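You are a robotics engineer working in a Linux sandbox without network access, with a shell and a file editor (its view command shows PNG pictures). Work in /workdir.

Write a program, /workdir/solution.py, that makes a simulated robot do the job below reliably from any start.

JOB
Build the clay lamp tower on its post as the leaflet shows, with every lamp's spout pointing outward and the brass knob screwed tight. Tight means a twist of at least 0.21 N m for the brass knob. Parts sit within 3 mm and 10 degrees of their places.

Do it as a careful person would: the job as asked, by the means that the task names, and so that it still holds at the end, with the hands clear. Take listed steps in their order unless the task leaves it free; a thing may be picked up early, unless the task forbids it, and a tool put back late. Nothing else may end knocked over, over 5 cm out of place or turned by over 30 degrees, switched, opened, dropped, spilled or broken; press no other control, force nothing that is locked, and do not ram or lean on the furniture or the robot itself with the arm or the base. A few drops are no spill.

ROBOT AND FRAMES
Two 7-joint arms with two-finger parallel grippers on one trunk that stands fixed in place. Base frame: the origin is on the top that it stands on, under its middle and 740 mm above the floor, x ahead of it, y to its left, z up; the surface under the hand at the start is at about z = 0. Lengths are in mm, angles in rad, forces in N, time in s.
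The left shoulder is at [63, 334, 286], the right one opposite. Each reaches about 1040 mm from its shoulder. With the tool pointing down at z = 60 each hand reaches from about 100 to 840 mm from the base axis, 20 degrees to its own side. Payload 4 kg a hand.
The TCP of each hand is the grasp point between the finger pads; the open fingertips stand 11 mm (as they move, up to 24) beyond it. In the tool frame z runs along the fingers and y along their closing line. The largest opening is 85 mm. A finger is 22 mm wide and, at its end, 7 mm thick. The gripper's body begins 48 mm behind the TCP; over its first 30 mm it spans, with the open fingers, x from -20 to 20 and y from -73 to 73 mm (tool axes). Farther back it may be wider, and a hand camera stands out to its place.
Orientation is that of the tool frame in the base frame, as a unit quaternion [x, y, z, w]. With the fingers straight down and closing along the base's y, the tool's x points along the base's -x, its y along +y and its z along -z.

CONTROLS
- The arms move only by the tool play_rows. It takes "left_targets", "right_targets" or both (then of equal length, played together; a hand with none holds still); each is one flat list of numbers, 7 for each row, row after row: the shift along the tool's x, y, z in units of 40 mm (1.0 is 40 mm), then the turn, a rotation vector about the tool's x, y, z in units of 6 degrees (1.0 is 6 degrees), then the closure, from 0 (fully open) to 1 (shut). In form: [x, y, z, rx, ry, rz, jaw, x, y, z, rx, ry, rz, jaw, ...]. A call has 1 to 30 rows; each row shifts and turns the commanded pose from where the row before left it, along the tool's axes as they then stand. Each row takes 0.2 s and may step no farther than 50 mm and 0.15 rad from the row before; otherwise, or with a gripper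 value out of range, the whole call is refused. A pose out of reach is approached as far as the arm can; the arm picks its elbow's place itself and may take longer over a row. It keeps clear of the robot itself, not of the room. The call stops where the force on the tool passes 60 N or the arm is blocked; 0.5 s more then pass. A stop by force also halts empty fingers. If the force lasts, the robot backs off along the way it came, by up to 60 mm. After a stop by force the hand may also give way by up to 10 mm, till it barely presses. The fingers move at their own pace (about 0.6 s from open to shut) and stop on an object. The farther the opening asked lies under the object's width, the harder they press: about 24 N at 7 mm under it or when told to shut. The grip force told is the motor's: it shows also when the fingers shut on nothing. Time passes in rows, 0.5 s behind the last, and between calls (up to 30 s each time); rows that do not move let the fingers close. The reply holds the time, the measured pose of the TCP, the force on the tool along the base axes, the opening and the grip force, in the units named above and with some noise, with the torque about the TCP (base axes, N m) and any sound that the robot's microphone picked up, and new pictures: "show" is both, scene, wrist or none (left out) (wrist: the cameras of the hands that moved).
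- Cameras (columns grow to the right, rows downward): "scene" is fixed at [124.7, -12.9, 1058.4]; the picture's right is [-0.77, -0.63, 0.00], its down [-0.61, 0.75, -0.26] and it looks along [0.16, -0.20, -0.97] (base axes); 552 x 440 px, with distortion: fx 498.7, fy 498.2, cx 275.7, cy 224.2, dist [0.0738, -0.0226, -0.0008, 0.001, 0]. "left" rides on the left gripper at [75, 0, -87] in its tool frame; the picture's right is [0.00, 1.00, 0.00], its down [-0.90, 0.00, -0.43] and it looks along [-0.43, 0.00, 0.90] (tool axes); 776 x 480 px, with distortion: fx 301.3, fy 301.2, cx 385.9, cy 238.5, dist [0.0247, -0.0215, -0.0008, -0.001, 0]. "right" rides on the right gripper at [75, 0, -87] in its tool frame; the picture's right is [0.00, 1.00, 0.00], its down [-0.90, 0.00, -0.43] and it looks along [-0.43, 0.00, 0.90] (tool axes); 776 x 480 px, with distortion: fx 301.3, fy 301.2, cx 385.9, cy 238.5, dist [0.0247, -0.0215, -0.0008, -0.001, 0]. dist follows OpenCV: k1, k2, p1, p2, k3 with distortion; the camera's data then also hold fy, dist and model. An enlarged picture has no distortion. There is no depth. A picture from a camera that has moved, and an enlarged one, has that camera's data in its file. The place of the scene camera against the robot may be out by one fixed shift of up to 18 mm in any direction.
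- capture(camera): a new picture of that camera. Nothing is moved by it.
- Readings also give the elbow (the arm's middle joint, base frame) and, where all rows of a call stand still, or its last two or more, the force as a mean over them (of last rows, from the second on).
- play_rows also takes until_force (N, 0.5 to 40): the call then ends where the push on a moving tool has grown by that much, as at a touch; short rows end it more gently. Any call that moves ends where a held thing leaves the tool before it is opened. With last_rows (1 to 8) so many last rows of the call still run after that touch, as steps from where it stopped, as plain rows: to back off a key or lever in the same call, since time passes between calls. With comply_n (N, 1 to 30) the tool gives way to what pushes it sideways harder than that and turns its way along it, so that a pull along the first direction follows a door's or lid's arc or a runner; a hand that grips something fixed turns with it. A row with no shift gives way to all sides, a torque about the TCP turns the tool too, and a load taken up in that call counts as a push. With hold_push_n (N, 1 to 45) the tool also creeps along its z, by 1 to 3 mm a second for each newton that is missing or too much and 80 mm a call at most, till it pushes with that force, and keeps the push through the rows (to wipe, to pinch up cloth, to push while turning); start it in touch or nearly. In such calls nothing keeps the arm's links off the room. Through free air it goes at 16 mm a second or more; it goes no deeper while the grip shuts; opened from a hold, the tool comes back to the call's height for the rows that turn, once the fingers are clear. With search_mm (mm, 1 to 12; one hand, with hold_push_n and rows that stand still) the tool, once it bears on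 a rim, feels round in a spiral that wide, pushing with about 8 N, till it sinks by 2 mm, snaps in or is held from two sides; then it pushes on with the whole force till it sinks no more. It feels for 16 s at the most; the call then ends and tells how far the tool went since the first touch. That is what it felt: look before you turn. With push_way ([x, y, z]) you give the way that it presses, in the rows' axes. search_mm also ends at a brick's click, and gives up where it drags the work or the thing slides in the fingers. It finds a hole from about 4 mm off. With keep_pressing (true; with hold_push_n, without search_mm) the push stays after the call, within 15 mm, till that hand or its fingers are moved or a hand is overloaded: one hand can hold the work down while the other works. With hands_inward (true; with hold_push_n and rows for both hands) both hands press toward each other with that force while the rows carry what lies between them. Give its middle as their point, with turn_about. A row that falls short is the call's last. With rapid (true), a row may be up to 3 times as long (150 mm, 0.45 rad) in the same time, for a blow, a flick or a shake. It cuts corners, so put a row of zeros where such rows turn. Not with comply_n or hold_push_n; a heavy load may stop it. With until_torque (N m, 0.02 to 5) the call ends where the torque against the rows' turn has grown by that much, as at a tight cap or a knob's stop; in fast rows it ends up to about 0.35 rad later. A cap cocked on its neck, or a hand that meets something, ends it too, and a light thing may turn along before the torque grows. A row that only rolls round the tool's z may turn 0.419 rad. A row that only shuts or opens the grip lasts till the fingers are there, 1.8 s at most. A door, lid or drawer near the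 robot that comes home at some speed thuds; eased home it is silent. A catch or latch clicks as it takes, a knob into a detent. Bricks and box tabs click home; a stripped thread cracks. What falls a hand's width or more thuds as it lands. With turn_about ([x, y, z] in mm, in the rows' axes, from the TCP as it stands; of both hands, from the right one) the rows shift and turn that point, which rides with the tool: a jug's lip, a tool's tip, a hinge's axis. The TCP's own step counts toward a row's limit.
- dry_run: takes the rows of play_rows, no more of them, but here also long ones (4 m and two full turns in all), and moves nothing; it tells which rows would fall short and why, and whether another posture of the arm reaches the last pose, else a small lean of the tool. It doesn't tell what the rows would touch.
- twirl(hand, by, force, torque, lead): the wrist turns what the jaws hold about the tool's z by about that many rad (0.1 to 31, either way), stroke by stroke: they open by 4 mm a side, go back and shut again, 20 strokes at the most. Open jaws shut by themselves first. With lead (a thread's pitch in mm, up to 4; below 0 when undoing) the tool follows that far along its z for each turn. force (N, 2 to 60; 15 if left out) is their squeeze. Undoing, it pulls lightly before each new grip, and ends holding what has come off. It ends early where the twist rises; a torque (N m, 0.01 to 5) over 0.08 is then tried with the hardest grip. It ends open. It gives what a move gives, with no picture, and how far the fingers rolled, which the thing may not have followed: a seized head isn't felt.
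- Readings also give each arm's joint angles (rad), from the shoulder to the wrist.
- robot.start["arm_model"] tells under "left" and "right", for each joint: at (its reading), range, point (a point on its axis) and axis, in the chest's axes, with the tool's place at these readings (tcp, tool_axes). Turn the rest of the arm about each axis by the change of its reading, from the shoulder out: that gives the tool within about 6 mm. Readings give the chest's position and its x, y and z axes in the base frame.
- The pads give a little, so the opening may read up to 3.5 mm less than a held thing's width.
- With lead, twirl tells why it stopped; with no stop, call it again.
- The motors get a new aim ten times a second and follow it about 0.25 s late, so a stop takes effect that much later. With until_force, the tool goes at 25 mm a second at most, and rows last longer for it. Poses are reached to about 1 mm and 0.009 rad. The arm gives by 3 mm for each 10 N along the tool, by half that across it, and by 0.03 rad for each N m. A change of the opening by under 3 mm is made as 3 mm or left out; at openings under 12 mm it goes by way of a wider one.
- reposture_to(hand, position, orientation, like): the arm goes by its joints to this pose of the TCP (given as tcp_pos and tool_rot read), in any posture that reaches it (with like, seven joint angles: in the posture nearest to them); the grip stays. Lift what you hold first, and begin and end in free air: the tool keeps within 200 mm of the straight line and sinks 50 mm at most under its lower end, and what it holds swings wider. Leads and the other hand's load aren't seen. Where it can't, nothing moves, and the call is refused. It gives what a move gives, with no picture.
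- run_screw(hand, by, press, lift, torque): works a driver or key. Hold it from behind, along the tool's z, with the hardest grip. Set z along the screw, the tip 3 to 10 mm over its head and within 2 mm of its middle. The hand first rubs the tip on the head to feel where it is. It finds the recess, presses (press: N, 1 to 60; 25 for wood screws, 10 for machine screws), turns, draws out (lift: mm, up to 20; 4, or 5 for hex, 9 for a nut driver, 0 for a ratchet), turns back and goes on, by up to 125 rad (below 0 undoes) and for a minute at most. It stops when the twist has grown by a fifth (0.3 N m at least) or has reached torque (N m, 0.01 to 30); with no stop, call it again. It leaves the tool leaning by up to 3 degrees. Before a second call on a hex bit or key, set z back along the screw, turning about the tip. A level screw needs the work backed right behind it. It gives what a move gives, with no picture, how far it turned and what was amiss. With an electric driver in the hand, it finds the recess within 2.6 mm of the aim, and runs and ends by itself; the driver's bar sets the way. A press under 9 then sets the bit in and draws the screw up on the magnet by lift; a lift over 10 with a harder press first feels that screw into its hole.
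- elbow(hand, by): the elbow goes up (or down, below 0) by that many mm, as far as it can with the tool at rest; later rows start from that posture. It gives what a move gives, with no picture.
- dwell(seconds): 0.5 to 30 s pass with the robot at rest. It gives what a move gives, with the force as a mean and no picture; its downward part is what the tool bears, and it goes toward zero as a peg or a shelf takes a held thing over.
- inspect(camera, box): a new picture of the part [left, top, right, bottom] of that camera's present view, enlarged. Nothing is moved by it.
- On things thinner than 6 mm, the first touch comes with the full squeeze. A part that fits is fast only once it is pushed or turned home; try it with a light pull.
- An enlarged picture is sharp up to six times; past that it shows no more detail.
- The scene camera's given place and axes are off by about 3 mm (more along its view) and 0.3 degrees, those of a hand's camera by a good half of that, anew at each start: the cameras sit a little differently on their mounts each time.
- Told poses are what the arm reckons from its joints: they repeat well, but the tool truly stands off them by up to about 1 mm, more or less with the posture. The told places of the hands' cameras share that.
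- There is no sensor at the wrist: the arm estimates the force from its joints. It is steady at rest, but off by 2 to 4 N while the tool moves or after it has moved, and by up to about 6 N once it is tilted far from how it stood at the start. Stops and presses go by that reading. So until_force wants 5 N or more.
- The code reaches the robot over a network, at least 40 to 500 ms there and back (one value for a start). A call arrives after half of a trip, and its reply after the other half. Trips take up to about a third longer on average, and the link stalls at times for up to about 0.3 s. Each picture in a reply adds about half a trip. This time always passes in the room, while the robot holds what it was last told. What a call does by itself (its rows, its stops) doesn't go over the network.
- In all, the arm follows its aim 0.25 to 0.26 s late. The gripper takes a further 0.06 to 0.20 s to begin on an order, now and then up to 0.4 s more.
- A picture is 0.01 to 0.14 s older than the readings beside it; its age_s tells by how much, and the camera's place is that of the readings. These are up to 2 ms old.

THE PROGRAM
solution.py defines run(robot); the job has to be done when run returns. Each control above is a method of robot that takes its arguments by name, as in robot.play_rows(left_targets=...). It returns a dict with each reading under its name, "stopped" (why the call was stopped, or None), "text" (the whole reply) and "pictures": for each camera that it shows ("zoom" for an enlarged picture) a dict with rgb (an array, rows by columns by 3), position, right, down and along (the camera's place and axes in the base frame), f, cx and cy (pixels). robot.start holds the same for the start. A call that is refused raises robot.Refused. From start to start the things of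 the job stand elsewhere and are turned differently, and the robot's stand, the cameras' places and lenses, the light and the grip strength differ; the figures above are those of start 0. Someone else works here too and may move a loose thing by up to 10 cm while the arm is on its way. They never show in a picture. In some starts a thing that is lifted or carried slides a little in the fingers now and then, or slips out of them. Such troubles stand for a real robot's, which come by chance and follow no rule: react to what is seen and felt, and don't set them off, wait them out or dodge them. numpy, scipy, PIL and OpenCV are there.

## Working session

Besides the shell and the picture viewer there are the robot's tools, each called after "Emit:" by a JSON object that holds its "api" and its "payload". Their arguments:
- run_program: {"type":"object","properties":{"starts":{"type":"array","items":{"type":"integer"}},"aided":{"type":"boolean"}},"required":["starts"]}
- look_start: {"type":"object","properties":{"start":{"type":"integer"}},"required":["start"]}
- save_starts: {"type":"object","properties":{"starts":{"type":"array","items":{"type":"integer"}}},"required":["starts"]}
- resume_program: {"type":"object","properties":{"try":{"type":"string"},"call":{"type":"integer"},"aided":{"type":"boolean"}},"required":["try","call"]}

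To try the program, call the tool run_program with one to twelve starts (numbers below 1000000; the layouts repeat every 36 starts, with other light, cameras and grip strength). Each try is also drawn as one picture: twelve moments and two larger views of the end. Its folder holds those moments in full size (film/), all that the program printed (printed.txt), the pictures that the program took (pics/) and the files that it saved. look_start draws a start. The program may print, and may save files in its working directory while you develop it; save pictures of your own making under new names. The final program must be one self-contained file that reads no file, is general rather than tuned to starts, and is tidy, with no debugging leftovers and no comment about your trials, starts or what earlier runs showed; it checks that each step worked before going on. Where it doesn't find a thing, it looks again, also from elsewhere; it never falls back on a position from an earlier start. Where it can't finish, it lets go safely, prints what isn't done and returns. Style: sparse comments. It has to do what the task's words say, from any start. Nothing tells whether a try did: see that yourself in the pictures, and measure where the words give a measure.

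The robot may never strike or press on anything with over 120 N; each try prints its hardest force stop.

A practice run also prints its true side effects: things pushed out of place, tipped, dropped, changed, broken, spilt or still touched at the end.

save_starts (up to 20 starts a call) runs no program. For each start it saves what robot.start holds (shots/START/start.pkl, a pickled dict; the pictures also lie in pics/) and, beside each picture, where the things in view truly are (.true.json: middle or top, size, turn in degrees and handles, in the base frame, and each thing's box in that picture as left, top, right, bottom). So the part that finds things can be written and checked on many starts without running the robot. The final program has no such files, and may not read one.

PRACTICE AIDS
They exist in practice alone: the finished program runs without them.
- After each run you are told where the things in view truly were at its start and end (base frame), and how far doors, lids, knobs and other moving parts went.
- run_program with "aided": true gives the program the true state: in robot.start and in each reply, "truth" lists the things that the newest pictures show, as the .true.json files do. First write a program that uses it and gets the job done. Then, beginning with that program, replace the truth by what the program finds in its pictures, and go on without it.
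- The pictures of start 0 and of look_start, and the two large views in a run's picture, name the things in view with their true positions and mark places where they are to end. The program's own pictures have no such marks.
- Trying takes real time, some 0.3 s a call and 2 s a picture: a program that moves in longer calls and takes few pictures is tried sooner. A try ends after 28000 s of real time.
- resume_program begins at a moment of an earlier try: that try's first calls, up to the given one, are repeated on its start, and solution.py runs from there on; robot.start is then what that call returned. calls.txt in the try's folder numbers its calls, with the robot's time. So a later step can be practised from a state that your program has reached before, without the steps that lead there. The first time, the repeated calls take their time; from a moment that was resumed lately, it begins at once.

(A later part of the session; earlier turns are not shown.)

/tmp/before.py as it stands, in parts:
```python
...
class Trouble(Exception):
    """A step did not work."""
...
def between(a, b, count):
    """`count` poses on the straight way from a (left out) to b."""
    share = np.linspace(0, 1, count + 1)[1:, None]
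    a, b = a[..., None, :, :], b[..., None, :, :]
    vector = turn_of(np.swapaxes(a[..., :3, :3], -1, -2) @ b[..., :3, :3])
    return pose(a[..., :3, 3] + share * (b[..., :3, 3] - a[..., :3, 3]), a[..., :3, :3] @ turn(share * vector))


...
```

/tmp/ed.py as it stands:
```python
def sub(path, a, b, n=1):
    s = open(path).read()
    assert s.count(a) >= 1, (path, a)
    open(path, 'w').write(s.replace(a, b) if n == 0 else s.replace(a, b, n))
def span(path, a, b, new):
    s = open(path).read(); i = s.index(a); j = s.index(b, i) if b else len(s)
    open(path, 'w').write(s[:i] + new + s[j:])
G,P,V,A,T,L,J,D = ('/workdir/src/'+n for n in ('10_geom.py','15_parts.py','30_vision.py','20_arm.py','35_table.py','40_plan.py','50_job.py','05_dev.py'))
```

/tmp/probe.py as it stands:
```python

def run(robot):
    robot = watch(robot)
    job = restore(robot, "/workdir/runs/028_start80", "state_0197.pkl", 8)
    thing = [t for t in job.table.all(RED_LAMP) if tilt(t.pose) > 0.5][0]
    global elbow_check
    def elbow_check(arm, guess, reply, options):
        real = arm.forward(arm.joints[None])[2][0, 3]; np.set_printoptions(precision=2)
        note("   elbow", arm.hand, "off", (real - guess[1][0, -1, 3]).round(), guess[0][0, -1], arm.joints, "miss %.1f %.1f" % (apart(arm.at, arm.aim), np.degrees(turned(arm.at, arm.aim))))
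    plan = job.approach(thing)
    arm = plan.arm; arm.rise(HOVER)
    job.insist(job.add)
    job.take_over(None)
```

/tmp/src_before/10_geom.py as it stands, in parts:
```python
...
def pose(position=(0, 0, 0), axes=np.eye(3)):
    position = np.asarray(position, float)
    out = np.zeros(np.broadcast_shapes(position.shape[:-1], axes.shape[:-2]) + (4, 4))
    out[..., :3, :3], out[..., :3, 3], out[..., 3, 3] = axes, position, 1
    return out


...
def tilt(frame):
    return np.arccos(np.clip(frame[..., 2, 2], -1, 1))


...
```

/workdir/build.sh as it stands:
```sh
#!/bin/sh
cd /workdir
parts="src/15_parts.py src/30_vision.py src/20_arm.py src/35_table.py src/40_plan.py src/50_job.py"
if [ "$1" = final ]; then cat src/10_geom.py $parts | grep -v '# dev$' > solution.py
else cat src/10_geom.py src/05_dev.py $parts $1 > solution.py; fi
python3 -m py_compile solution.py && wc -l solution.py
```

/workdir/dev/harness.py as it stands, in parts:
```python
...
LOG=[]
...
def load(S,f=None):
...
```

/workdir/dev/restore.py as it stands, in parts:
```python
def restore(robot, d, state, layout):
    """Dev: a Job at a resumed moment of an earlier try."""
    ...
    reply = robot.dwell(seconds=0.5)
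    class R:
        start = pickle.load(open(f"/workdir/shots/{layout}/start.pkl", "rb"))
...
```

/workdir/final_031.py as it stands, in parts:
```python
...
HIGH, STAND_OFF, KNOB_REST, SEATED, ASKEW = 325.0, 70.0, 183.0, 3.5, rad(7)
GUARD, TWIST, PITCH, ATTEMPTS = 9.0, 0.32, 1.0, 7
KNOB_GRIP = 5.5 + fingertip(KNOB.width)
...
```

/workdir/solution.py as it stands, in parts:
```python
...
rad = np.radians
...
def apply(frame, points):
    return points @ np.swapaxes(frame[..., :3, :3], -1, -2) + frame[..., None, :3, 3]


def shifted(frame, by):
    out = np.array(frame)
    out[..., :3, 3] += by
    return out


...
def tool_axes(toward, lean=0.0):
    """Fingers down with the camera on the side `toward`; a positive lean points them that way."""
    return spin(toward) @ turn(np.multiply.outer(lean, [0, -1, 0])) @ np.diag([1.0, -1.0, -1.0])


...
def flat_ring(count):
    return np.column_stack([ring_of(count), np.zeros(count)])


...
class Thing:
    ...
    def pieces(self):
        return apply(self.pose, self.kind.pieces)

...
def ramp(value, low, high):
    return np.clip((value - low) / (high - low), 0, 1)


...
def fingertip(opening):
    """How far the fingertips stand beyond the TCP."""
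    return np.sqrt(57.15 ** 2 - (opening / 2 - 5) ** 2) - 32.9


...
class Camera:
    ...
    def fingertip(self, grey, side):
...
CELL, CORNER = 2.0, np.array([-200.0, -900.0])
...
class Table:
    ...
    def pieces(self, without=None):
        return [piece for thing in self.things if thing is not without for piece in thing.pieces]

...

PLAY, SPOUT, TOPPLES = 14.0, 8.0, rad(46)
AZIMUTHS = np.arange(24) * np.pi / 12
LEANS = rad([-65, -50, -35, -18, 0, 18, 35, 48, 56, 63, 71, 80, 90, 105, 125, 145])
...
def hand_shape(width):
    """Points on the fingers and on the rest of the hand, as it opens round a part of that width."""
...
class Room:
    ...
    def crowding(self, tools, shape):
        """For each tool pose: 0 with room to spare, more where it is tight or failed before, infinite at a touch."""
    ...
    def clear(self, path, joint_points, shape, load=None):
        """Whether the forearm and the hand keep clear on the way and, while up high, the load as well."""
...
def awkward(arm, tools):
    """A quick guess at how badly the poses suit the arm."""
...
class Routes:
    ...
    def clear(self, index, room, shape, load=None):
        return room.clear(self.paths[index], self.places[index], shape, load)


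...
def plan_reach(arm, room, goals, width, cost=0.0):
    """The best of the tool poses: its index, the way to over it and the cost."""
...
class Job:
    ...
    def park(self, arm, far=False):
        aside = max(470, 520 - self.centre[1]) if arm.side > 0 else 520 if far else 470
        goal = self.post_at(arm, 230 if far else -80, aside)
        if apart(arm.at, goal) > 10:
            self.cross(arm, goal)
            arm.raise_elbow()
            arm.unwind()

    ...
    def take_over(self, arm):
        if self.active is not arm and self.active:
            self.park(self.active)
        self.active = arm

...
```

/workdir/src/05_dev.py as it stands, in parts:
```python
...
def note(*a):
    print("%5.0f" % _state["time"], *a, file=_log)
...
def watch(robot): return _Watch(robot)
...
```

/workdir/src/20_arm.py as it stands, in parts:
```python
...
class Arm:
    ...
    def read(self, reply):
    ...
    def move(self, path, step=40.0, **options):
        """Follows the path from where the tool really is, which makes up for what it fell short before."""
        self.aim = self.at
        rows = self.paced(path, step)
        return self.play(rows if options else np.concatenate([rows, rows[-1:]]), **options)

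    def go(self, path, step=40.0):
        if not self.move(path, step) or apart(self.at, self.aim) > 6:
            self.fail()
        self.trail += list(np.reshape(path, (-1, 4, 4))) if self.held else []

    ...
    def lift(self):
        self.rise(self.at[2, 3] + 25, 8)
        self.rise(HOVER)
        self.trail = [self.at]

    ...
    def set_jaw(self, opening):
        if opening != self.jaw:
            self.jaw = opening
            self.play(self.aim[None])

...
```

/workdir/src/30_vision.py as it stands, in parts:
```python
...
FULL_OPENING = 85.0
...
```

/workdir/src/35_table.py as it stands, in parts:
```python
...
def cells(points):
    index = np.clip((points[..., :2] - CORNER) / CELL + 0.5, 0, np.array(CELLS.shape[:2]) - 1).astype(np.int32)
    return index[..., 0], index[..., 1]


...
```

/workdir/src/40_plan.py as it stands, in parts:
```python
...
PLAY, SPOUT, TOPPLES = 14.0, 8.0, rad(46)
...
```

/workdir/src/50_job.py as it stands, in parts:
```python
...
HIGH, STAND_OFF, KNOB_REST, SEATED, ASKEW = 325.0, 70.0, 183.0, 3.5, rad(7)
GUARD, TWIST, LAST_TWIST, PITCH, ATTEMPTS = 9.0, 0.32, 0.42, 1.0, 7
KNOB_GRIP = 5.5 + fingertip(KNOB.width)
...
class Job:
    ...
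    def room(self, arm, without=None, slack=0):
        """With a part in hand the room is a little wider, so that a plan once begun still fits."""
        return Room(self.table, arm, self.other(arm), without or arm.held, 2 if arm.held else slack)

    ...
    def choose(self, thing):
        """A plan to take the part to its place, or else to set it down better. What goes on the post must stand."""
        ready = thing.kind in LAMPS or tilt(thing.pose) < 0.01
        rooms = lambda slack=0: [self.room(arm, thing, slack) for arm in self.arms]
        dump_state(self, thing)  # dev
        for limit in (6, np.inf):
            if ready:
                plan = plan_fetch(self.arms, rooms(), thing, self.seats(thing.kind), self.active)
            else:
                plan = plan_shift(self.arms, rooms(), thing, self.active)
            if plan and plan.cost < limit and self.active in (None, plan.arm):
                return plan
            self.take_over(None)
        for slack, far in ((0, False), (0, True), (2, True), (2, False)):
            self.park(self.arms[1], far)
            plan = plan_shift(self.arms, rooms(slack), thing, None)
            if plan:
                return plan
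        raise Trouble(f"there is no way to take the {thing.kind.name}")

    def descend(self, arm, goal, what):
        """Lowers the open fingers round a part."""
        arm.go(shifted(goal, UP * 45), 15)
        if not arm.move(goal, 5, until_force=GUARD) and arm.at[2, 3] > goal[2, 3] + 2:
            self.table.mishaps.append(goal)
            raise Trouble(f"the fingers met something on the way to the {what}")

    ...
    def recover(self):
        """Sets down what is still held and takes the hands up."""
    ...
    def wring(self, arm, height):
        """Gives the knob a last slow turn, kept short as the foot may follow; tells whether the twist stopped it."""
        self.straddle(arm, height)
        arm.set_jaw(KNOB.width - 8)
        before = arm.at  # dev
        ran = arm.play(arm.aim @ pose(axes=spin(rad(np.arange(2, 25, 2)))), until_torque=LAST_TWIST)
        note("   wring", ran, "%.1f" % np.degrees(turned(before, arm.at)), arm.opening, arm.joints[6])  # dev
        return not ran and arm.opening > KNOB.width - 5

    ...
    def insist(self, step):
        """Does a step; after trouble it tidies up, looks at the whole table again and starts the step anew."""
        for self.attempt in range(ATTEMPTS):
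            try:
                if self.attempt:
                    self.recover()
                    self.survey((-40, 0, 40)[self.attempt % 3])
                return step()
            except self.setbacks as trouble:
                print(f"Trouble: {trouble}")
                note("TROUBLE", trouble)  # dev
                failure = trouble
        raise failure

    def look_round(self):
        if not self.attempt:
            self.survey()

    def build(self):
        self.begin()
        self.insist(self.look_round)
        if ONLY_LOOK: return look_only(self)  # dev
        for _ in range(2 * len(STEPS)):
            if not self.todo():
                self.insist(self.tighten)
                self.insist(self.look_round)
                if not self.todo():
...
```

```bash
cd /workdir && sed -n 255,280p runs/038_start159/log.txt; ls runs/038_start159/*.pkl runs/038_start159/*map*; ls shots | head -50 | tr '\n' ' '; sed -n 715,725p runs/038_start159/calls.txt | cut -c1-160
```

```text
  934    verify d[-0.7  1.1 -0.6] r[ 0.5 -0.2  2.2] yellow lamp m0.19 n32 err [ 0.1  1.1 -0.1] tilt 1/0 dyaw 0.3 #710
  934 DONE yellow lamp real 1382 rss 573
  943    look brass knob [0. 0. 0.]
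  945    look brass knob [  0. 150.   0.]
  945    examine brass knob m0.53 n89 err [-0.3  1.   0.5] tilt 114/115 dyaw 0.0 #720
  952    unwind right [ 0.3  0.1  0.5  1.7 -0.   1.3  0.2]
  954       -> [-0.2  0.1 -0.   1.7  0.   1.3  0.1] [ 395.1 -381.3  326. ]
  960 TROUBLE there is no way to take the brass knob
  976    unwind left [ 0.3 -0.1  1.2  1.8  0.1  1.3  0.9]
  980       -> [-0.7 -0.   0.3  1.8  0.   1.3  1. ] [219.7 586.4 325.5]
  994    whole tower [ 0.5  0.2 -0.4] 1.058185229629644
  994    still there? red lamp m0.86 n161 d[-0.2  1.1 -0.5] r[ 0.2 -1.1 -0.2]
  994    still there? red lamp m0.77 n63 d[ 0.7  2.6 -0.7] r[ 0.1 -0.6 -0.1]
  994    still there? red lamp m0.76 n176 d[ 0.8 -0.3 -0.8] r[ 0.1 -0.1 -0.1]
  994    still there? red lamp m0.77 n154 d[ 1.1  0.7 -1.7] r[ 0.3 -0.7 -0.2]
  994    still there? yellow lamp m0.82 n160 d[ 2.2  0.1 -0.5] r[-0.1 -1.9  0.2]
  994    still there? yellow lamp m0.75 n138 d[-0.8 -0.4 -1.2] r[ 0.5 -0.9  0.2]
  994    still there? yellow lamp m0.64 n184 d[ 0.7  1.1 -0.3] r[ 0.5 -0.3 -0.1]
  994    still there? yellow lamp m0.54 n143 d[-1.6  0.8 -1.4] r[-0.2  0.1 -0. ]
  994 survey: 15 things; offsets [2.2 0.8 1.1] [-0.4 -0.3  1. ] real 1444
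 1003    look brass knob [50.  0.  0.]
 1005    look brass knob [200. -50.   0.]
 1005    examine brass knob m0.63 n94 err [0.4 1.1 0.2] tilt 114/115 dyaw 0.0 #767
 1017 TROUBLE there is no way to take the brass knob
 1036    unwind left [-0.2 -0.   0.8  1.8  0.   1.3  1. ]
 1039       -> [-0.6 -0.   0.4  1.8  0.   1.3  1. ] [220.5 586.1 325.6]
runs/038_start159/o_0045_map.jpg
runs/038_start159/o_0758_map.jpg
runs/038_start159/o_0804_map.jpg
runs/038_start159/o_0850_map.jpg
runs/038_start159/o_0897_map.jpg
runs/038_start159/o_0944_map.jpg
runs/038_start159/o_0990_map.jpg
runs/038_start159/state_0054.pkl
runs/038_start159/state_0105.pkl
runs/038_start159/state_0149.pkl
runs/038_start159/state_0195.pkl
runs/038_start159/state_0240.pkl
runs/038_start159/state_0283.pkl
runs/038_start159/state_0328.pkl
runs/038_start159/state_0368.pkl
runs/038_start159/state_0410.pkl
runs/038_start159/state_0454.pkl
runs/038_start159/state_0504.pkl
runs/038_start159/state_0549.pkl
runs/038_start159/state_0591.pkl
runs/038_start159/state_0633.pkl
runs/038_start159/state_0675.pkl
runs/038_start159/state_0720.pkl
runs/038_start159/state_0767.pkl
runs/038_start159/state_0813.pkl
runs/038_start159/state_0859.pkl
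runs/038_start159/state_0906.pkl
runs/038_start159/state_0953.pkl
runs/038_start159/state_0999.pkl
runs/038_start159/track.pkl
0 1 10 11 12 13 14 15 16 17 18 19 2 20 21 22 23 24 25 26 27 28 29 3 30 31 32 33 34 35 4 5 6 7 8 9 715 941.8 s dry_run
716 942.9 s play_rows
717 943.1 s inspect
718 943.5 s dry_run
719 945.3 s play_rows
720 945.5 s inspect
721 946.4 s dry_run
722 951.6 s play_rows
723 953.9 s reposture_to
724 955.0 s dry_run
725 956.7 s play_rows
```

View /workdir/runs/038_start159/film.png

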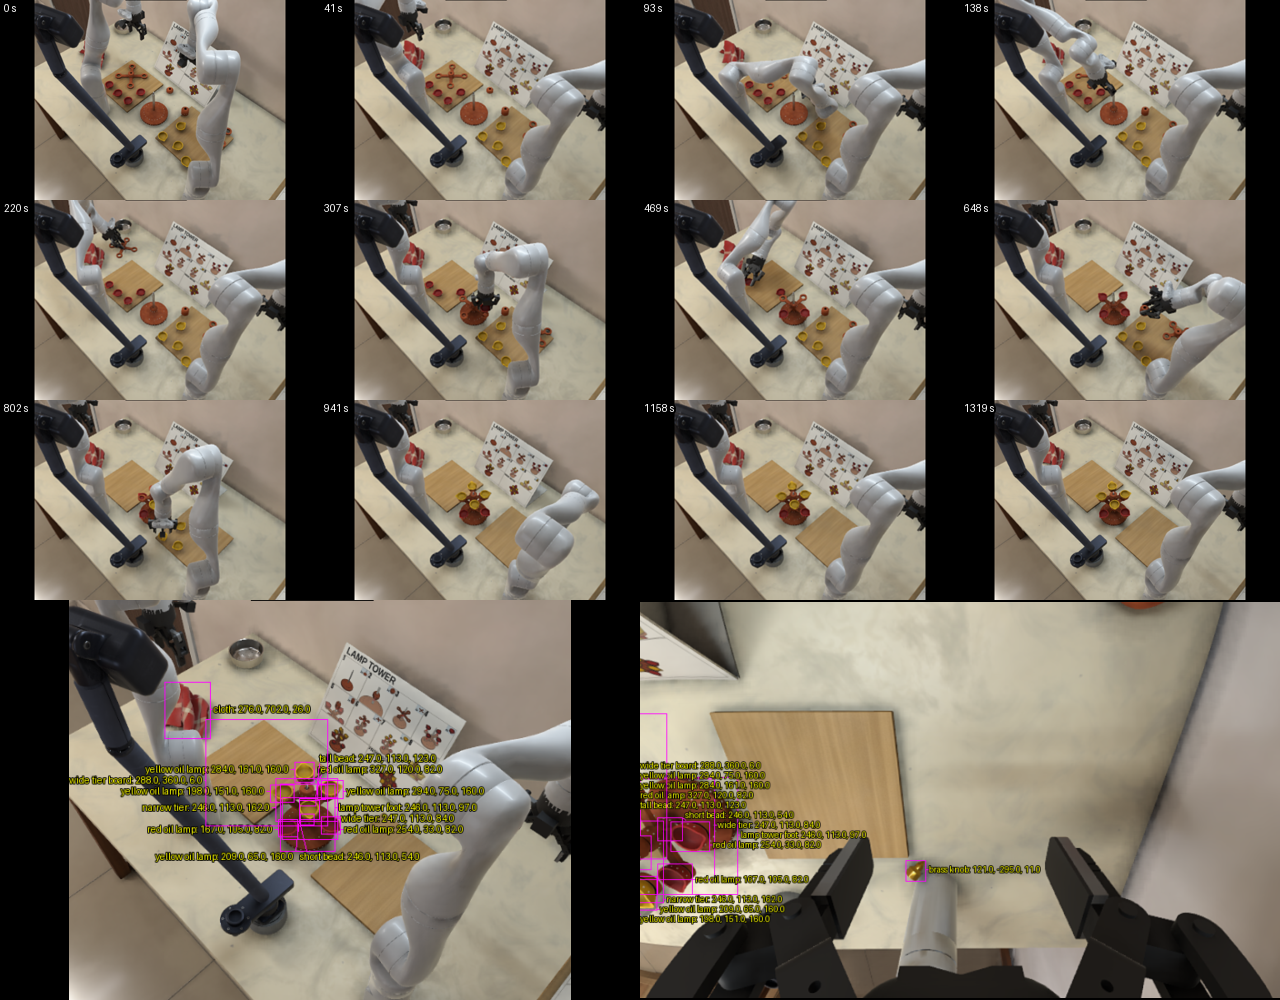

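```bash
cd /workdir && cp -r src /tmp/src_before_nudge && python3 - <<'E'
exec(open('/tmp/ed.py').read())
sub(J,'GUARD, TWIST, LAST_TWIST, PITCH, ATTEMPTS = 9.0, 0.32, 0.42, 1.0, 7','GUARD, TWIST, PITCH, ATTEMPTS = 9.0, 0.32, 1.0, 7')
sub(J,'until_torque=LAST_TWIST','until_torque=TWIST')
E
./build.sh && cat dev/lib.py | head -30 && sed -n 1,95p src/10_geom.py && cat > /tmp/t1.py <<'E'
exec(open('/workdir/dev/harness.py').read())
job=load(15,'/workdir/runs/038_start159/state_0720.pkl'); th=job.thing
print(th.middle, np.degrees(tilt(th.pose)), th.pose[:3,2], job.arms[1].base)
g=job.table.ground
i,j=cells(th.middle)
np.set_printoptions(linewidth=250)
r=job.room(job.arms[0],th)
print(r.maps[0][i-40:i+41:4,j-40:j+41:4,0].astype(int))
E
OMP_NUM_THREADS=1 python3 /tmp/t1.py
```

```text
1860 solution.py
import sys, re, glob, json; sys.path.insert(0,'/workdir/dev')
exec(open('/workdir/solution.py').read().replace('open("log.txt", "w", buffering=1)','open("/dev/null","w")'))
from data import pic
MOUNT = pose([75,0,-87], Rotation.from_matrix(np.array([[0,1,0],[-0.9041,0,-0.4273],[-0.4273,0,0.9041]]).T).as_matrix())
def cameras(d):
    fs = sorted(glob.glob(d + '/pics/0[0-3]*_*.png')); out = {}
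    for hand in ('left', 'right'):
        ps = []
        for f in [f for f in fs if hand in f][:7]:
            p = json.load(open(f[:-3] + 'json')); p['rgb'] = cv2.imread(f)[:, :, ::-1].copy(); ps.append(p)
        out[hand] = Camera(ps, MOUNT)
    return out
"""Builds the clay lamp tower: beads, tiers and lamps in the leaflet's order, then the brass knob."""
from collections import namedtuple
from contextlib import suppress

import cv2
import numpy as np
from scipy import ndimage
from scipy.spatial import ConvexHull
from scipy.spatial.transform import Rotation

rad = np.radians
UP = np.array([0.0, 0.0, 1.0])


class Trouble(Exception):
    """A step did not work."""


# ---------------------------------------------------------------- poses

def unit(v):
    return v / np.maximum(np.linalg.norm(v, axis=-1, keepdims=True), 1e-9)


def turn(vector):
    vector = np.asarray(vector, float)
    return Rotation.from_rotvec(vector.reshape(-1, 3)).as_matrix().reshape(vector.shape + (3,))


def turn_of(matrix):
    return Rotation.from_matrix(matrix.reshape(-1, 3, 3)).as_rotvec().reshape(matrix.shape[:-1])


def spin(angle):
    return turn(np.multiply.outer(angle, UP))


def pose(position=(0, 0, 0), axes=np.eye(3)):
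    position = np.asarray(position, float)
    out = np.zeros(np.broadcast_shapes(position.shape[:-1], axes.shape[:-2]) + (4, 4))
    out[..., :3, :3], out[..., :3, 3], out[..., 3, 3] = axes, position, 1
    return out


def apply(frame, points):
    return points @ np.swapaxes(frame[..., :3, :3], -1, -2) + frame[..., None, :3, 3]


def shifted(frame, by):
    out = np.array(frame)
    out[..., :3, 3] += by
    return out


def heading(frame):
    return np.arctan2(frame[..., 1, 0] - frame[..., 0, 1], frame[..., 0, 0] + frame[..., 1, 1])


def tilt(frame):
    return np.arccos(np.clip(frame[..., 2, 2], -1, 1))


def wrap(angle, period=2 * np.pi):
    return (angle + period / 2) % period - period / 2


def apart(a, b):
    return np.linalg.norm(a[..., :3, 3] - b[..., :3, 3], axis=-1)


def turned(a, b):
    return np.linalg.norm(turn_of(np.swapaxes(a[..., :3, :3], -1, -2) @ b[..., :3, :3]), axis=-1)


def tool_axes(toward, lean=0.0):
    """Fingers down with the camera on the side `toward`; a positive lean points them that way."""
    return spin(toward) @ turn(np.multiply.outer(lean, [0, -1, 0])) @ np.diag([1.0, -1.0, -1.0])


def between(a, b, count):
    """`count` poses on the straight way from a (left out) to b."""
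    share = np.linspace(0, 1, count + 1)[1:, None]
    a, b = a[..., None, :, :], b[..., None, :, :]
    vector = turn_of(np.swapaxes(a[..., :3, :3], -1, -2) @ b[..., :3, :3])
    return pose(a[..., :3, 3] + share * (b[..., :3, 3] - a[..., :3, 3]), a[..., :3, :3] @ turn(share * vector))


def spaced(path, lengths):
    """The path cut anew into even steps, each at most 1 long by the given lengths of its own steps."""
    length = np.r_[0, np.cumsum(lengths + 1e-6)]
    marks = np.interp(np.linspace(0, length[-1], int(length[-1]) + 2), length, np.arange(len(path)))
    index = np.minimum(marks.astype(int), len(path) - 2)
    a, b, share = path[index], path[index + 1], (marks - index)[:, None]
    vector = turn_of(np.swapaxes(a[:, :3, :3], 1, 2) @ b[:, :3, :3])
    return pose(a[:, :3, 3] + share * (b[:, :3, 3] - a[:, :3, 3]), a[:, :3, :3] @ turn(share * vector))
[ 120.7 -294.    11.5] 114.43950009392003 [ 0.6 -0.7 -0.4] [  60.2 -330.1]
[[335 335 335 335 335 335 335 335 335 335 335 335   0   0   0   0   0   0   0   0   0]
 [335 335 335 335 335 335 335 335 335 335 335 335   0   0   0   0   0   0   0   0   0]
 [335 335 335 335 335 335 335 335 335 335 335 335   0   0   0   0   0   0   0   0   0]
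 [335 335 335 335 335 335 335 335 335 335 335 335   0   0   0   0   0   0   0   0   0]
 [335 335 335 335 335 335 335 335 335 335 335 335   0   0   0   0   0   0   0   0   0]
 [335 335 335 335 335 335 335 335 335 335 335 335   0   0   0   0   0   0   0   0   0]
 [  0 335 335 335 335 335 335 335 335 335 335   0   0   0   0   0   0   0   0   0   0]
 [  0   0 335 335 335 335 335 335 335 335   0   0   0   0   0   0   0   0   0   0   0]
 [  0   0   0 335 335 335 335 335 335   0   0   0   0   0   0   0   0   0   0   0   0]
 [  0   0   0   0   0   0   0   0   0   0   0   0   0   0   0   0   0   0   0   0   0]
 [  0   0   0   0   0   0   0   0   0   0   0   0   0   0   0   0   0   0   0   0   0]
 [  0   0   0   0   0   0   0   0   0   0   0   0   0   0   0   0   0   0   0   0   0]
 [  0   0   0   0   0   0   0   0   0   0   0   0   0   0   0   0   0   0   0   0   0]
 [  0   0   0   0   0   0   0   0   0   0   0   0   0   0   0   0   0   0   0   0   0]
 [  0   0   0   0   0   0   0   0   0   0   0   0   0  12  12  12  12  12  12  12  12]
 [  0   0   0   0   0   0   0   0   0   0   0   0   0  12  12  12  12  12  12  12  12]
 [  0   0   0   0   0   0   0   0   0   0   0   0   0  12  12  12  12  12  12  12  12]
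 [  0   0   0   0   0   0   0   0   0   0   0   0   0  12  12  12  12  12  12  12  12]
 [  0   0   0   0   0   0   0   0   0   0   0   0   0  12  12  12  12  12  12  12  12]
 [  0   0   0   0   0   0   0   0   0   0   0   0   0  12  12  12  12  12  12  12  12]
 [  0   0   0   0   0   0   0   0   0   0   0   0   0  12  12  12  12  12  12  12  12]]
```

```bash
cd /workdir && python3 - <<'E'
exec(open('/tmp/ed.py').read())
open(L,'a').write('''

def plan_slide(arm, room, onward, thing, level):
    """The best way to push the part toward free space with nearly shut fingers: the cost, the way over it, the push.

    `room` counts the part as an obstacle and `onward` does not."""
    ways, shape = flat_ring(24), hand_shape(0)
    space = cv2.distanceTransform((onward.maps[0][..., 0] <= level).astype(np.uint8), cv2.DIST_L2, 5) * CELL
    track = space[cells(thing.middle + ways[:, None] * np.linspace(0, SLIDE, 8)[:, None])]
    useful = (track.min(1) > track[0, 0] - 6) & (track[:, -1] > track[0, 0] + 10)
    ways, cost = ways[useful], 4 * ramp(track[useful, -1], 90, 20)
    tools = pose(axes=tool_axes(AZIMUTHS[:, None], LEANS[np.abs(LEANS - 0.3) < 0.8])).reshape(-1, 4, 4)
    tools = shifted(tools, -fingertip(0) * tools[:, :3, 2])
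    tools[:, 2, 3] += level + 4 - apply(tools, shape[0])[..., 2].min(-1)
    behind = ((thing.middle - thing.pieces.reshape(-1, 3)) @ ways.T).max(0)[:, None] + [12, 20]
    starts = np.reshape([[shifted(tools, thing.middle * [1, 1, 0] - way * back) for back in backs]
                         for way, backs in zip(ways, behind)], (-1, 4, 4))
    pushes = np.repeat((ways[:, None] * (behind[..., None] * 0 + SLIDE)).reshape(-1, 3), len(tools), 0)
    cost = np.repeat(cost, 2 * len(tools)) + awkward(arm, shifted(starts, pushes))
    for share in (1 / 3, 2 / 3, 1):
        cost[np.isfinite(cost)] += onward.crowding(shifted(starts, share * pushes)[np.isfinite(cost)], shape) / 3
    found = np.isfinite(cost).any() and plan_reach(arm, room, starts, 0, cost)
    return found and (found[2], arm, found[1], starts[found[0]], pushes[found[0]])
''')
sub(L,'PLAY, SPOUT, TOPPLES = 14.0, 8.0, rad(46)','PLAY, SPOUT, SLIDE, TOPPLES = 14.0, 8.0, 75.0, rad(46)')
E
./build.sh && grep -n "def fingertip" -A4 solution.py && grep -n "def ramp" -A3 solution.py && cat > /tmp/t1.py <<'E'
exec(open('/workdir/dev/harness.py').read())
import time
job=load(15,'/workdir/runs/038_start159/state_0720.pkl'); th=job.thing
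job.active=job.arms[1]
job.take_over(None)
np.set_printoptions(linewidth=250,precision=1,suppress=True)
for far in (False,True):
  job.park(job.arms[1],far)
  for slack in (0,2):
    for arm in job.arms:
        t=time.time(); LOG.clear()
        p=plan_slide(arm,job.room(arm,None,slack),job.room(arm,th,slack),th,0)
        print(far,slack,arm.hand,p and (round(p[0],1),p[3][:3,3],p[3][:3,2],p[4]),LOG,round(time.time()-t,1))
E
OMP_NUM_THREADS=1 python3 /tmp/t1.py
```

```text
1883 solution.py
328:def fingertip(opening):
329-    """How far the fingertips stand beyond the TCP."""
330-    return np.sqrt(57.15 ** 2 - (opening / 2 - 5) ** 2) - 32.9
331-
332-
--
363:    def fingertip(self, grey, side):
364-        def edge(profile):
365-            drop = np.maximum(-np.diff(profile), 0)
366-            peak = np.argmax(drop[3:-6] > 0.45 * drop.max()) + 3
367-            near = peak + drop[peak:peak + 3].argmax() + np.arange(-3, 4)
308:def ramp(value, low, high):
309-    return np.clip((value - low) / (high - low), 0, 1)
310-
311-
False 0 left (np.float64(4.6), array([  93.8, -245.3,   26.2]), array([-0.2, -0.7, -0.7]), array([ 53., -53.,   0.])) [] 0.8
False 0 right (np.float64(5.8), array([  93.8, -245.3,   26.2]), array([-0.2, -0.7, -0.7]), array([ 53., -53.,   0.])) [] 0.7
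False 2 left (np.float64(4.6), array([  93.8, -245.3,   26.2]), array([-0.2, -0.7, -0.7]), array([ 53., -53.,   0.])) [] 0.7
False 2 right (np.float64(5.8), array([  93.8, -245.3,   26.2]), array([-0.2, -0.7, -0.7]), array([ 53., -53.,   0.])) [] 0.7
True 0 left (np.float64(4.6), array([  93.8, -245.3,   26.2]), array([-0.2, -0.7, -0.7]), array([ 53., -53.,   0.])) [] 0.8
True 0 right (np.float64(5.7), array([  93.8, -245.3,   26.2]), array([-0.2, -0.7, -0.7]), array([ 53., -53.,   0.])) [] 0.7
True 2 left (np.float64(4.6), array([  93.8, -245.3,   26.2]), array([-0.2, -0.7, -0.7]), array([ 53., -53.,   0.])) [] 0.7
True 2 right (np.float64(5.7), array([  93.8, -245.3,   26.2]), array([-0.2, -0.7, -0.7]), array([ 53., -53.,   0.])) [] 0.7
```

```bash
cd /workdir && python3 - <<'E'
exec(open('/tmp/ed.py').read())
span(L,'def plan_slide',None,'''def plan_slide(arm, room, onward, thing, level):
    """The best way to push the part toward free space with nearly shut fingers: the way there, the start and the end.

    `room` counts the part as an obstacle and `onward` does not."""
    ways, shape = flat_ring(24), hand_shape(0)
    space = cv2.distanceTransform((onward.maps[0][..., 0] <= level).astype(np.uint8), cv2.DIST_L2, 5) * CELL
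    track = space[cells(thing.middle + ways[:, None] * np.linspace(0, SLIDE, 8)[:, None])]
    useful = (track.min(1) > track[:, 0] - 6) & (track[:, -1] > track[:, 0] + 10)
    tools = pose(axes=tool_axes(AZIMUTHS[:, None], LEANS[3:9])).reshape(-1, 4, 4)
    tools = shifted(tools, thing.middle * [1, 1, 0] - fingertip(0) * tools[:, :3, 2])
    tools[:, 2, 3] += level + 4 - apply(tools, shape[0])[..., 2].min(-1)
    behind = ((thing.middle - thing.pieces.reshape(-1, 3)) @ ways.T).max(0)
    way, gap, tool = (grid.ravel() for grid in np.meshgrid(np.flatnonzero(useful), [12, 20], range(len(tools))))
    starts = shifted(tools[tool], -(behind[way] + gap)[:, None] * ways[way])
    ends = shifted(starts, SLIDE * ways[way])
    cost = 4 * ramp(track[way, -1], 90, 20) + awkward(arm, ends)
    for stage in np.swapaxes(between(starts, ends, 3), 0, 1):
        cost[np.isfinite(cost)] += onward.crowding(stage[np.isfinite(cost)], shape) / 3
    found = plan_reach(arm, room, starts, 0, cost)
    return found and (found[1], starts[found[0]], ends[found[0]])
''')
sub(J,'''        raise Trouble(f"there is no way to take the {thing.kind.name}")

''','''        if self.attempt:
            self.slide(thing)
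        raise Trouble(f"there is no way to take the {thing.kind.name} where it lay")

    def slide(self, thing):
        """Pushes a part that lies on the table or a board a little way out of a tight spot."""
        level = self.table.level[cells(thing.middle)]
        for arm in self.arms if thing.pieces[..., 2].min() < level + 5 else ():
            found = plan_slide(arm, self.room(arm), self.room(arm, thing), thing, level)
            if found:
                path, start, end = found
                note("   slide", arm.hand, start[:3, 3], start[:3, 2], end[:3, 3])  # dev
                self.take_over(arm)
                arm.set_jaw(PLAY)
                arm.go(path)
                self.descend(arm, start, thing.kind.name)
                self.table.mishaps.append(start)
                arm.move(end, 5, until_force=GUARD)
                arm.move(between(arm.at, start, 8)[0], 5)
                return arm.lift()

''')
E
./build.sh && cat > /tmp/t1.py <<'E'
exec(open('/workdir/dev/harness.py').read())
import time
np.set_printoptions(linewidth=250,precision=1,suppress=True)
job=load(15,'/workdir/runs/038_start159/state_0720.pkl'); th=job.thing
job.active=job.arms[1]; job.attempt=1
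try: job.choose(th)
except Trouble as e: print(e)
print(LOG)
# nothing useful: free spot
th.pose=shifted(th.pose,[350,-200,0]); LOG.clear(); job.slide(th); print(LOG)
E
OMP_NUM_THREADS=1 python3 /tmp/t1.py; cat src/05_dev.py | head -60
```

```text
1901 solution.py
there is no way to take the brass knob where it lay
['   unwind right [ 0.3  0.1  0.5  1.7 -0.   1.3  0.2]', '      -> [-0.2  0.1 -0.   1.7  0.   1.3  0.1] [ 396.5 -380.4  325. ]', '   slide left [  93.8 -245.3   26.2] [-0.2 -0.7 -0.7] [ 146.9 -298.3   26.2]']
['   no reach left 3168 0 0 [ 0.8  0.5 -0.6  1.8 -0.7  0.2  1.2]', '   no reach right 3168 0 0 [-0.2  0.1 -0.   1.7  0.   1.3  0.1]']
import time, pickle, sys, os
_log = open("log.txt", "w", buffering=1)
_state = {"time": 0.0, "truth": {}, "n": 0, "t0": time.time()}
np.set_printoptions(precision=1, suppress=True, linewidth=200)
_names = {'foot': 'lamp tower foot', 'red lamp': 'red oil lamp', 'yellow lamp': 'yellow oil lamp'}
def note(*a):
    print("%5.0f" % _state["time"], *a, file=_log)
class _Watch:
    def __init__(s, robot): s._r, s.start, s.Refused = robot, robot.start, robot.Refused; s._see(robot.start)
    def _see(s, r):
        _state["time"] = r.get("time", _state["time"])
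        if r.get("truth") and r.get("pictures"): _state["truth"] = r["truth"]; _state.setdefault("all", []).extend(r["truth"])
    def __getattr__(s, name):
        def call(**kw):
            r = getattr(s._r, name)(**kw); _state["n"] += 1; s._see(r); return r
        return call
def watch(robot): return _Watch(robot)
def _mid(kind, P):
    c = kind.middle[0] + ([4, 0, 0] if 'lamp' in kind.name else 0)
    if 'tier' in kind.name: c = np.array([0, 0, 16.0])
    if kind.name == 'foot': c = np.array([0, 0, 96.5])
    return P[:3, :3] @ c + P[:3, 3]
def _err(thing, truth):
    k, P = thing.kind, thing.pose
    c = [t for t in truth if t["name"] == _names.get(k.name, k.name)]
    if not c: return "at %s tilt %.0f" % (thing.middle, np.degrees(tilt(P))), 0
    t = min(c[::-1], key=lambda t: np.linalg.norm(_mid(k, P) - t["centre"])); e = _mid(k, P) - t["centre"]
    yaw = np.degrees(np.arctan2(P[1, 0], P[0, 0])) + (90 if 'lamp' in k.name else 0)
    dy = wrap(yaw - t['yaw'], np.degrees(k.period)) if k.period and t['tilt'] < 10 else 0
    tt = min(t['tilt'], 180 - t['tilt']) if 'bead' in k.name else t['tilt']; mt = np.degrees(tilt(P))
    if 'bead' in k.name: mt = min(mt, 180 - mt)
    return "err %s tilt %.0f/%d dyaw %.1f" % (e, mt, tt, dy), np.linalg.norm(e) > 4.5 or abs(mt - tt) > 8 or abs(dy) > 6
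def _overlay(v, thing, shown, size=300):
    gap, valid, rim, normal, scale = [a[0] for a in v.gaps(thing.kind, thing.pose[None], shown, 3)]
    px, _ = v.project(rim); c = (px.min(0) + px.max(0)) / 2; k = size / 2 / (np.ptp(px, axis=0).max() * 0.62)
    im = cv2.warpAffine(np.clip(v.rgb[:, :, ::-1], 0, 255).astype('u1'), np.array([[k, 0, size / 2 - k * c[0]], [0, k, size / 2 - k * c[1]]]), (size, size))
    e, _ = v.project(rim + normal * gap[:, None])
    for a, b, ok in zip((px - c) * k + size / 2, (e - c) * k + size / 2, valid):
        a, b = tuple(np.round(a).astype(int).tolist()), tuple(np.round(b).astype(int).tolist())
        if ok: cv2.line(im, a, b, (255, 0, 0), 1)
        cv2.circle(im, a, 1, (0, 255, 0) if ok else (255, 0, 255), -1)
    return im
def check(job, what, thing, misfit, seen, views):
    tag = "%04d_%s_%s" % (_state["n"], what.split()[0], thing.kind.name.replace(" ", ""))
    note("  ", what, thing.kind.name, "m%.2f n%d" % (misfit, seen), _err(thing, _state["truth"])[0], "#%d" % _state["n"])
    cv2.imwrite("o_" + tag + ".jpg", np.hstack([_overlay(v, thing, s) for v, s in job.table.sights(thing, views)]))
def report(job, views):
    note("survey:", len(job.table.things), "things; offsets", *[a.camera.offset for a in job.arms], "real %.0f" % (time.time() - _state["t0"]))
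    for th in job.table.things:
        s, bad = _err(th, _state.get("all", [])[-200:])
        if bad and th.kind is not POST: note("   off:", th.kind.name, th.middle, s)
    H = stamp(job.table.ground, job.table.pieces())
    cv2.imwrite("o_%04d_map.jpg" % _state["n"], cv2.applyColorMap((np.sqrt(np.minimum(H, 300) / 300) * 255).astype('u1'), cv2.COLORMAP_TURBO)[::-1, ::-1])
def change(a, b, axes):
    return (b[:3, 3] - a[:3, 3]) @ axes, np.degrees(turn_of(b[:3, :3] @ a[:3, :3].T)) @ axes
def describe(thing, grip):
    T = thing.pose @ grip
    return "tilt %.0f lean %.0f az %.0f z %.0f | world slant %.0f toward %.0f" % (np.degrees(tilt(thing.pose)), np.degrees(np.arctan2(grip[2, 0], -grip[2, 2])), np.degrees(np.arctan2(grip[0, 1], -grip[1, 1])), grip[2, 3], np.degrees(np.arccos(min(1, -T[2, 2]))), np.degrees(np.arctan2(T[0, 1], -T[1, 1])))
def post_truth(job, view, square, clearness):
    t = [t for t in _state.get("all", []) if "foot" in t["name"]][-1:]
```

```bash
cd /workdir && cat dev/restore.py > /tmp/probe.py && cat >> /tmp/probe.py <<'E'


def run(robot):
    robot = watch(robot)
    job = restore(robot, "/workdir/runs/038_start159", "state_0720.pkl", 15)
    job.active = min(job.arms, key=lambda a: a.at[2, 3])
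    for arm in job.arms: arm.jaw = None
    for arm in job.arms: arm.jaw = FULL_OPENING
    try:
        job.insist(job.add)
        job.insist(job.tighten)
    except job.setbacks as t:
        print("FAILED", t)
    job.recover(); job.take_over(None)
E
./build.sh /tmp/probe.py
```

```text
1937 solution.py
```

Emit:
{"api": "resume_program", "payload": {"try": "038_start159", "call": 720, "aided": true}}

```text
start 159: the program crashed; ended at 947 s after 1 calls; force stops 0; side effects: none; picture: runs/039_start159/film.png
truly, at the start (base frame, mm): lamp tower foot middle [247.0, 112.0, 97.0], turned -175.0 degrees; short bead middle [419.0, 160.0, 14.0], turned -31.0 degrees; wide tier middle [333.0, 395.0, 28.0], turned -45.0 degrees; red oil lamp middle [189.0, 259.0, 25.0], turned -75.0 degrees; red oil lamp middle [184.0, 341.0, 25.0], turned -110.0 degrees; red oil lamp middle [188.0, 420.0, 25.0], turned -60.0 degrees; red oil lamp middle [279.0, 256.0, 25.0], turned -100.0 degrees; tall bead middle [362.0, -7.0, 35.0], turned -85.0 degrees; narrow tier middle [385.0, -207.0, 28.0], turned -164.0 degrees; yellow oil lamp middle [170.0, -32.0, 25.0], turned -32.0 degrees; yellow oil lamp middle [184.0, -118.0, 25.0], turned -110.0 degrees; yellow oil lamp middle [153.0, -202.0, 25.0], turned -36.0 degrees; yellow oil lamp middle [282.0, -53.0, 25.0], turned 82.0 degrees; brass knob middle [154.0, -274.0, 27.0], turned -96.0 degrees; wide tier board middle [288.0, 360.0, 6.0], turned -90.0 degrees; leaflet middle [576.0, 149.0, 133.0], turned -92.0 degrees
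truly, at the end (base frame, mm): lamp tower foot middle [246.0, 113.0, 97.0], turned -175.0 degrees; short bead middle [246.0, 113.0, 54.0], turned -1.0 degrees; wide tier middle [247.0, 113.0, 84.0], turned -175.0 degrees; red oil lamp middle [254.0, 33.0, 82.0], turned 5.0 degrees; red oil lamp middle [167.0, 105.0, 82.0], turned -83.0 degrees; red oil lamp middle [327.0, 120.0, 82.0], turned 94.0 degrees; red oil lamp middle [239.0, 193.0, 82.0], turned -176.0 degrees; tall bead middle [247.0, 113.0, 123.0], turned -85.0 degrees; narrow tier middle [246.0, 113.0, 162.0], turned -83.0 degrees; yellow oil lamp middle [198.0, 151.0, 160.0], turned -130.0 degrees; yellow oil lamp middle [284.0, 161.0, 160.0], turned 142.0 degrees; yellow oil lamp middle [209.0, 65.0, 160.0], turned -39.0 degrees; yellow oil lamp middle [294.0, 75.0, 160.0], turned 53.0 degrees; brass knob middle [121.0, -295.0, 11.0], turned 74.0 degrees; narrow tier board middle [288.0, -139.0, 6.0], turned -90.0 degrees; cloth middle [276.0, 702.0, 26.0], its own corners [[273.0, 703.0, 1.0], [233.0, 795.0, 10.0], [225.0, 652.0, 16.0], [221.0, 599.0, 1.0]], 20% lying open
Traceback (most recent call last):
  File "solution.py", line 1928, in run
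    job = restore(robot, "/workdir/runs/038_start159", "state_0720.pkl", 15)
  File "solution.py", line 1910, in restore
    job = Job(R); job.robot = robot
  File "solution.py", line 1317, in __init__
    self.setbacks = Trouble, robot.Refused, ValueError, cv2.error
                             ^^^^^^^^^^^^^
AttributeError: type object 'R' has no attribute 'Refused'
```

```bash
cd /workdir && sed -i 's/^    class R:$/    class R:\n        Refused = robot.Refused/' dev/restore.py /tmp/probe.py && ./build.sh /tmp/probe.py
```

```text
1938 solution.py
```

Emit:
{"api": "resume_program", "payload": {"try": "038_start159", "call": 720, "aided": true}}

```text
start 159: the program ran to its end; ended at 1413 s after 329 calls; force stops 0; side effects: none; picture: runs/040_start159/film.png
truly, at the start (base frame, mm): lamp tower foot middle [247.0, 112.0, 97.0], turned -175.0 degrees; short bead middle [419.0, 160.0, 14.0], turned -31.0 degrees; wide tier middle [333.0, 395.0, 28.0], turned -45.0 degrees; red oil lamp middle [189.0, 259.0, 25.0], turned -75.0 degrees; red oil lamp middle [184.0, 341.0, 25.0], turned -110.0 degrees; red oil lamp middle [188.0, 420.0, 25.0], turned -60.0 degrees; red oil lamp middle [279.0, 256.0, 25.0], turned -100.0 degrees; tall bead middle [362.0, -7.0, 35.0], turned -85.0 degrees; narrow tier middle [385.0, -207.0, 28.0], turned -164.0 degrees; yellow oil lamp middle [170.0, -32.0, 25.0], turned -32.0 degrees; yellow oil lamp middle [184.0, -118.0, 25.0], turned -110.0 degrees; yellow oil lamp middle [153.0, -202.0, 25.0], turned -36.0 degrees; yellow oil lamp middle [282.0, -53.0, 25.0], turned 82.0 degrees; brass knob middle [154.0, -274.0, 27.0], turned -96.0 degrees; wide tier board middle [288.0, 360.0, 6.0], turned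 -90.0 degrees; leaflet middle [576.0, 149.0, 133.0], turned -92.0 degrees
truly, at the end (base frame, mm): lamp tower foot middle [246.0, 113.0, 97.0], turned -175.0 degrees; short bead middle [246.0, 113.0, 54.0], turned -1.0 degrees; wide tier middle [247.0, 113.0, 84.0], turned -175.0 degrees; red oil lamp middle [254.0, 33.0, 82.0], turned 5.0 degrees; red oil lamp middle [167.0, 105.0, 82.0], turned -83.0 degrees; red oil lamp middle [327.0, 120.0, 82.0], turned 94.0 degrees; red oil lamp middle [239.0, 193.0, 82.0], turned -176.0 degrees; tall bead middle [247.0, 113.0, 123.0], turned -85.0 degrees; narrow tier middle [246.0, 113.0, 162.0], turned -83.0 degrees; yellow oil lamp middle [198.0, 151.0, 160.0], turned -130.0 degrees; yellow oil lamp middle [284.0, 161.0, 160.0], turned 142.0 degrees; yellow oil lamp middle [209.0, 65.0, 160.0], turned -39.0 degrees; yellow oil lamp middle [294.0, 75.0, 160.0], turned 53.0 degrees; brass knob middle [158.0, -407.0, 11.0], turned 31.0 degrees; cloth middle [276.0, 702.0, 26.0], its own corners [[273.0, 703.0, 1.0], [233.0, 795.0, 10.0], [225.0, 652.0, 16.0], [221.0, 599.0, 1.0]], 20% lying open; wide tier board middle [288.0, 360.0, 6.0], turned -90.0 degrees
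Trouble: there is no way to take the brass knob where it lay
Trouble: there is no way to take the brass knob where it lay
Trouble: there is no way to take the brass knob where it lay
Trouble: there is no way to take the brass knob where it lay
Trouble: there is no way to take the brass knob where it lay
Trouble: there is no way to take the brass knob where it lay
Trouble: there is no way to take the brass knob where it lay
FAILED there is no way to take the brass knob where it lay
```

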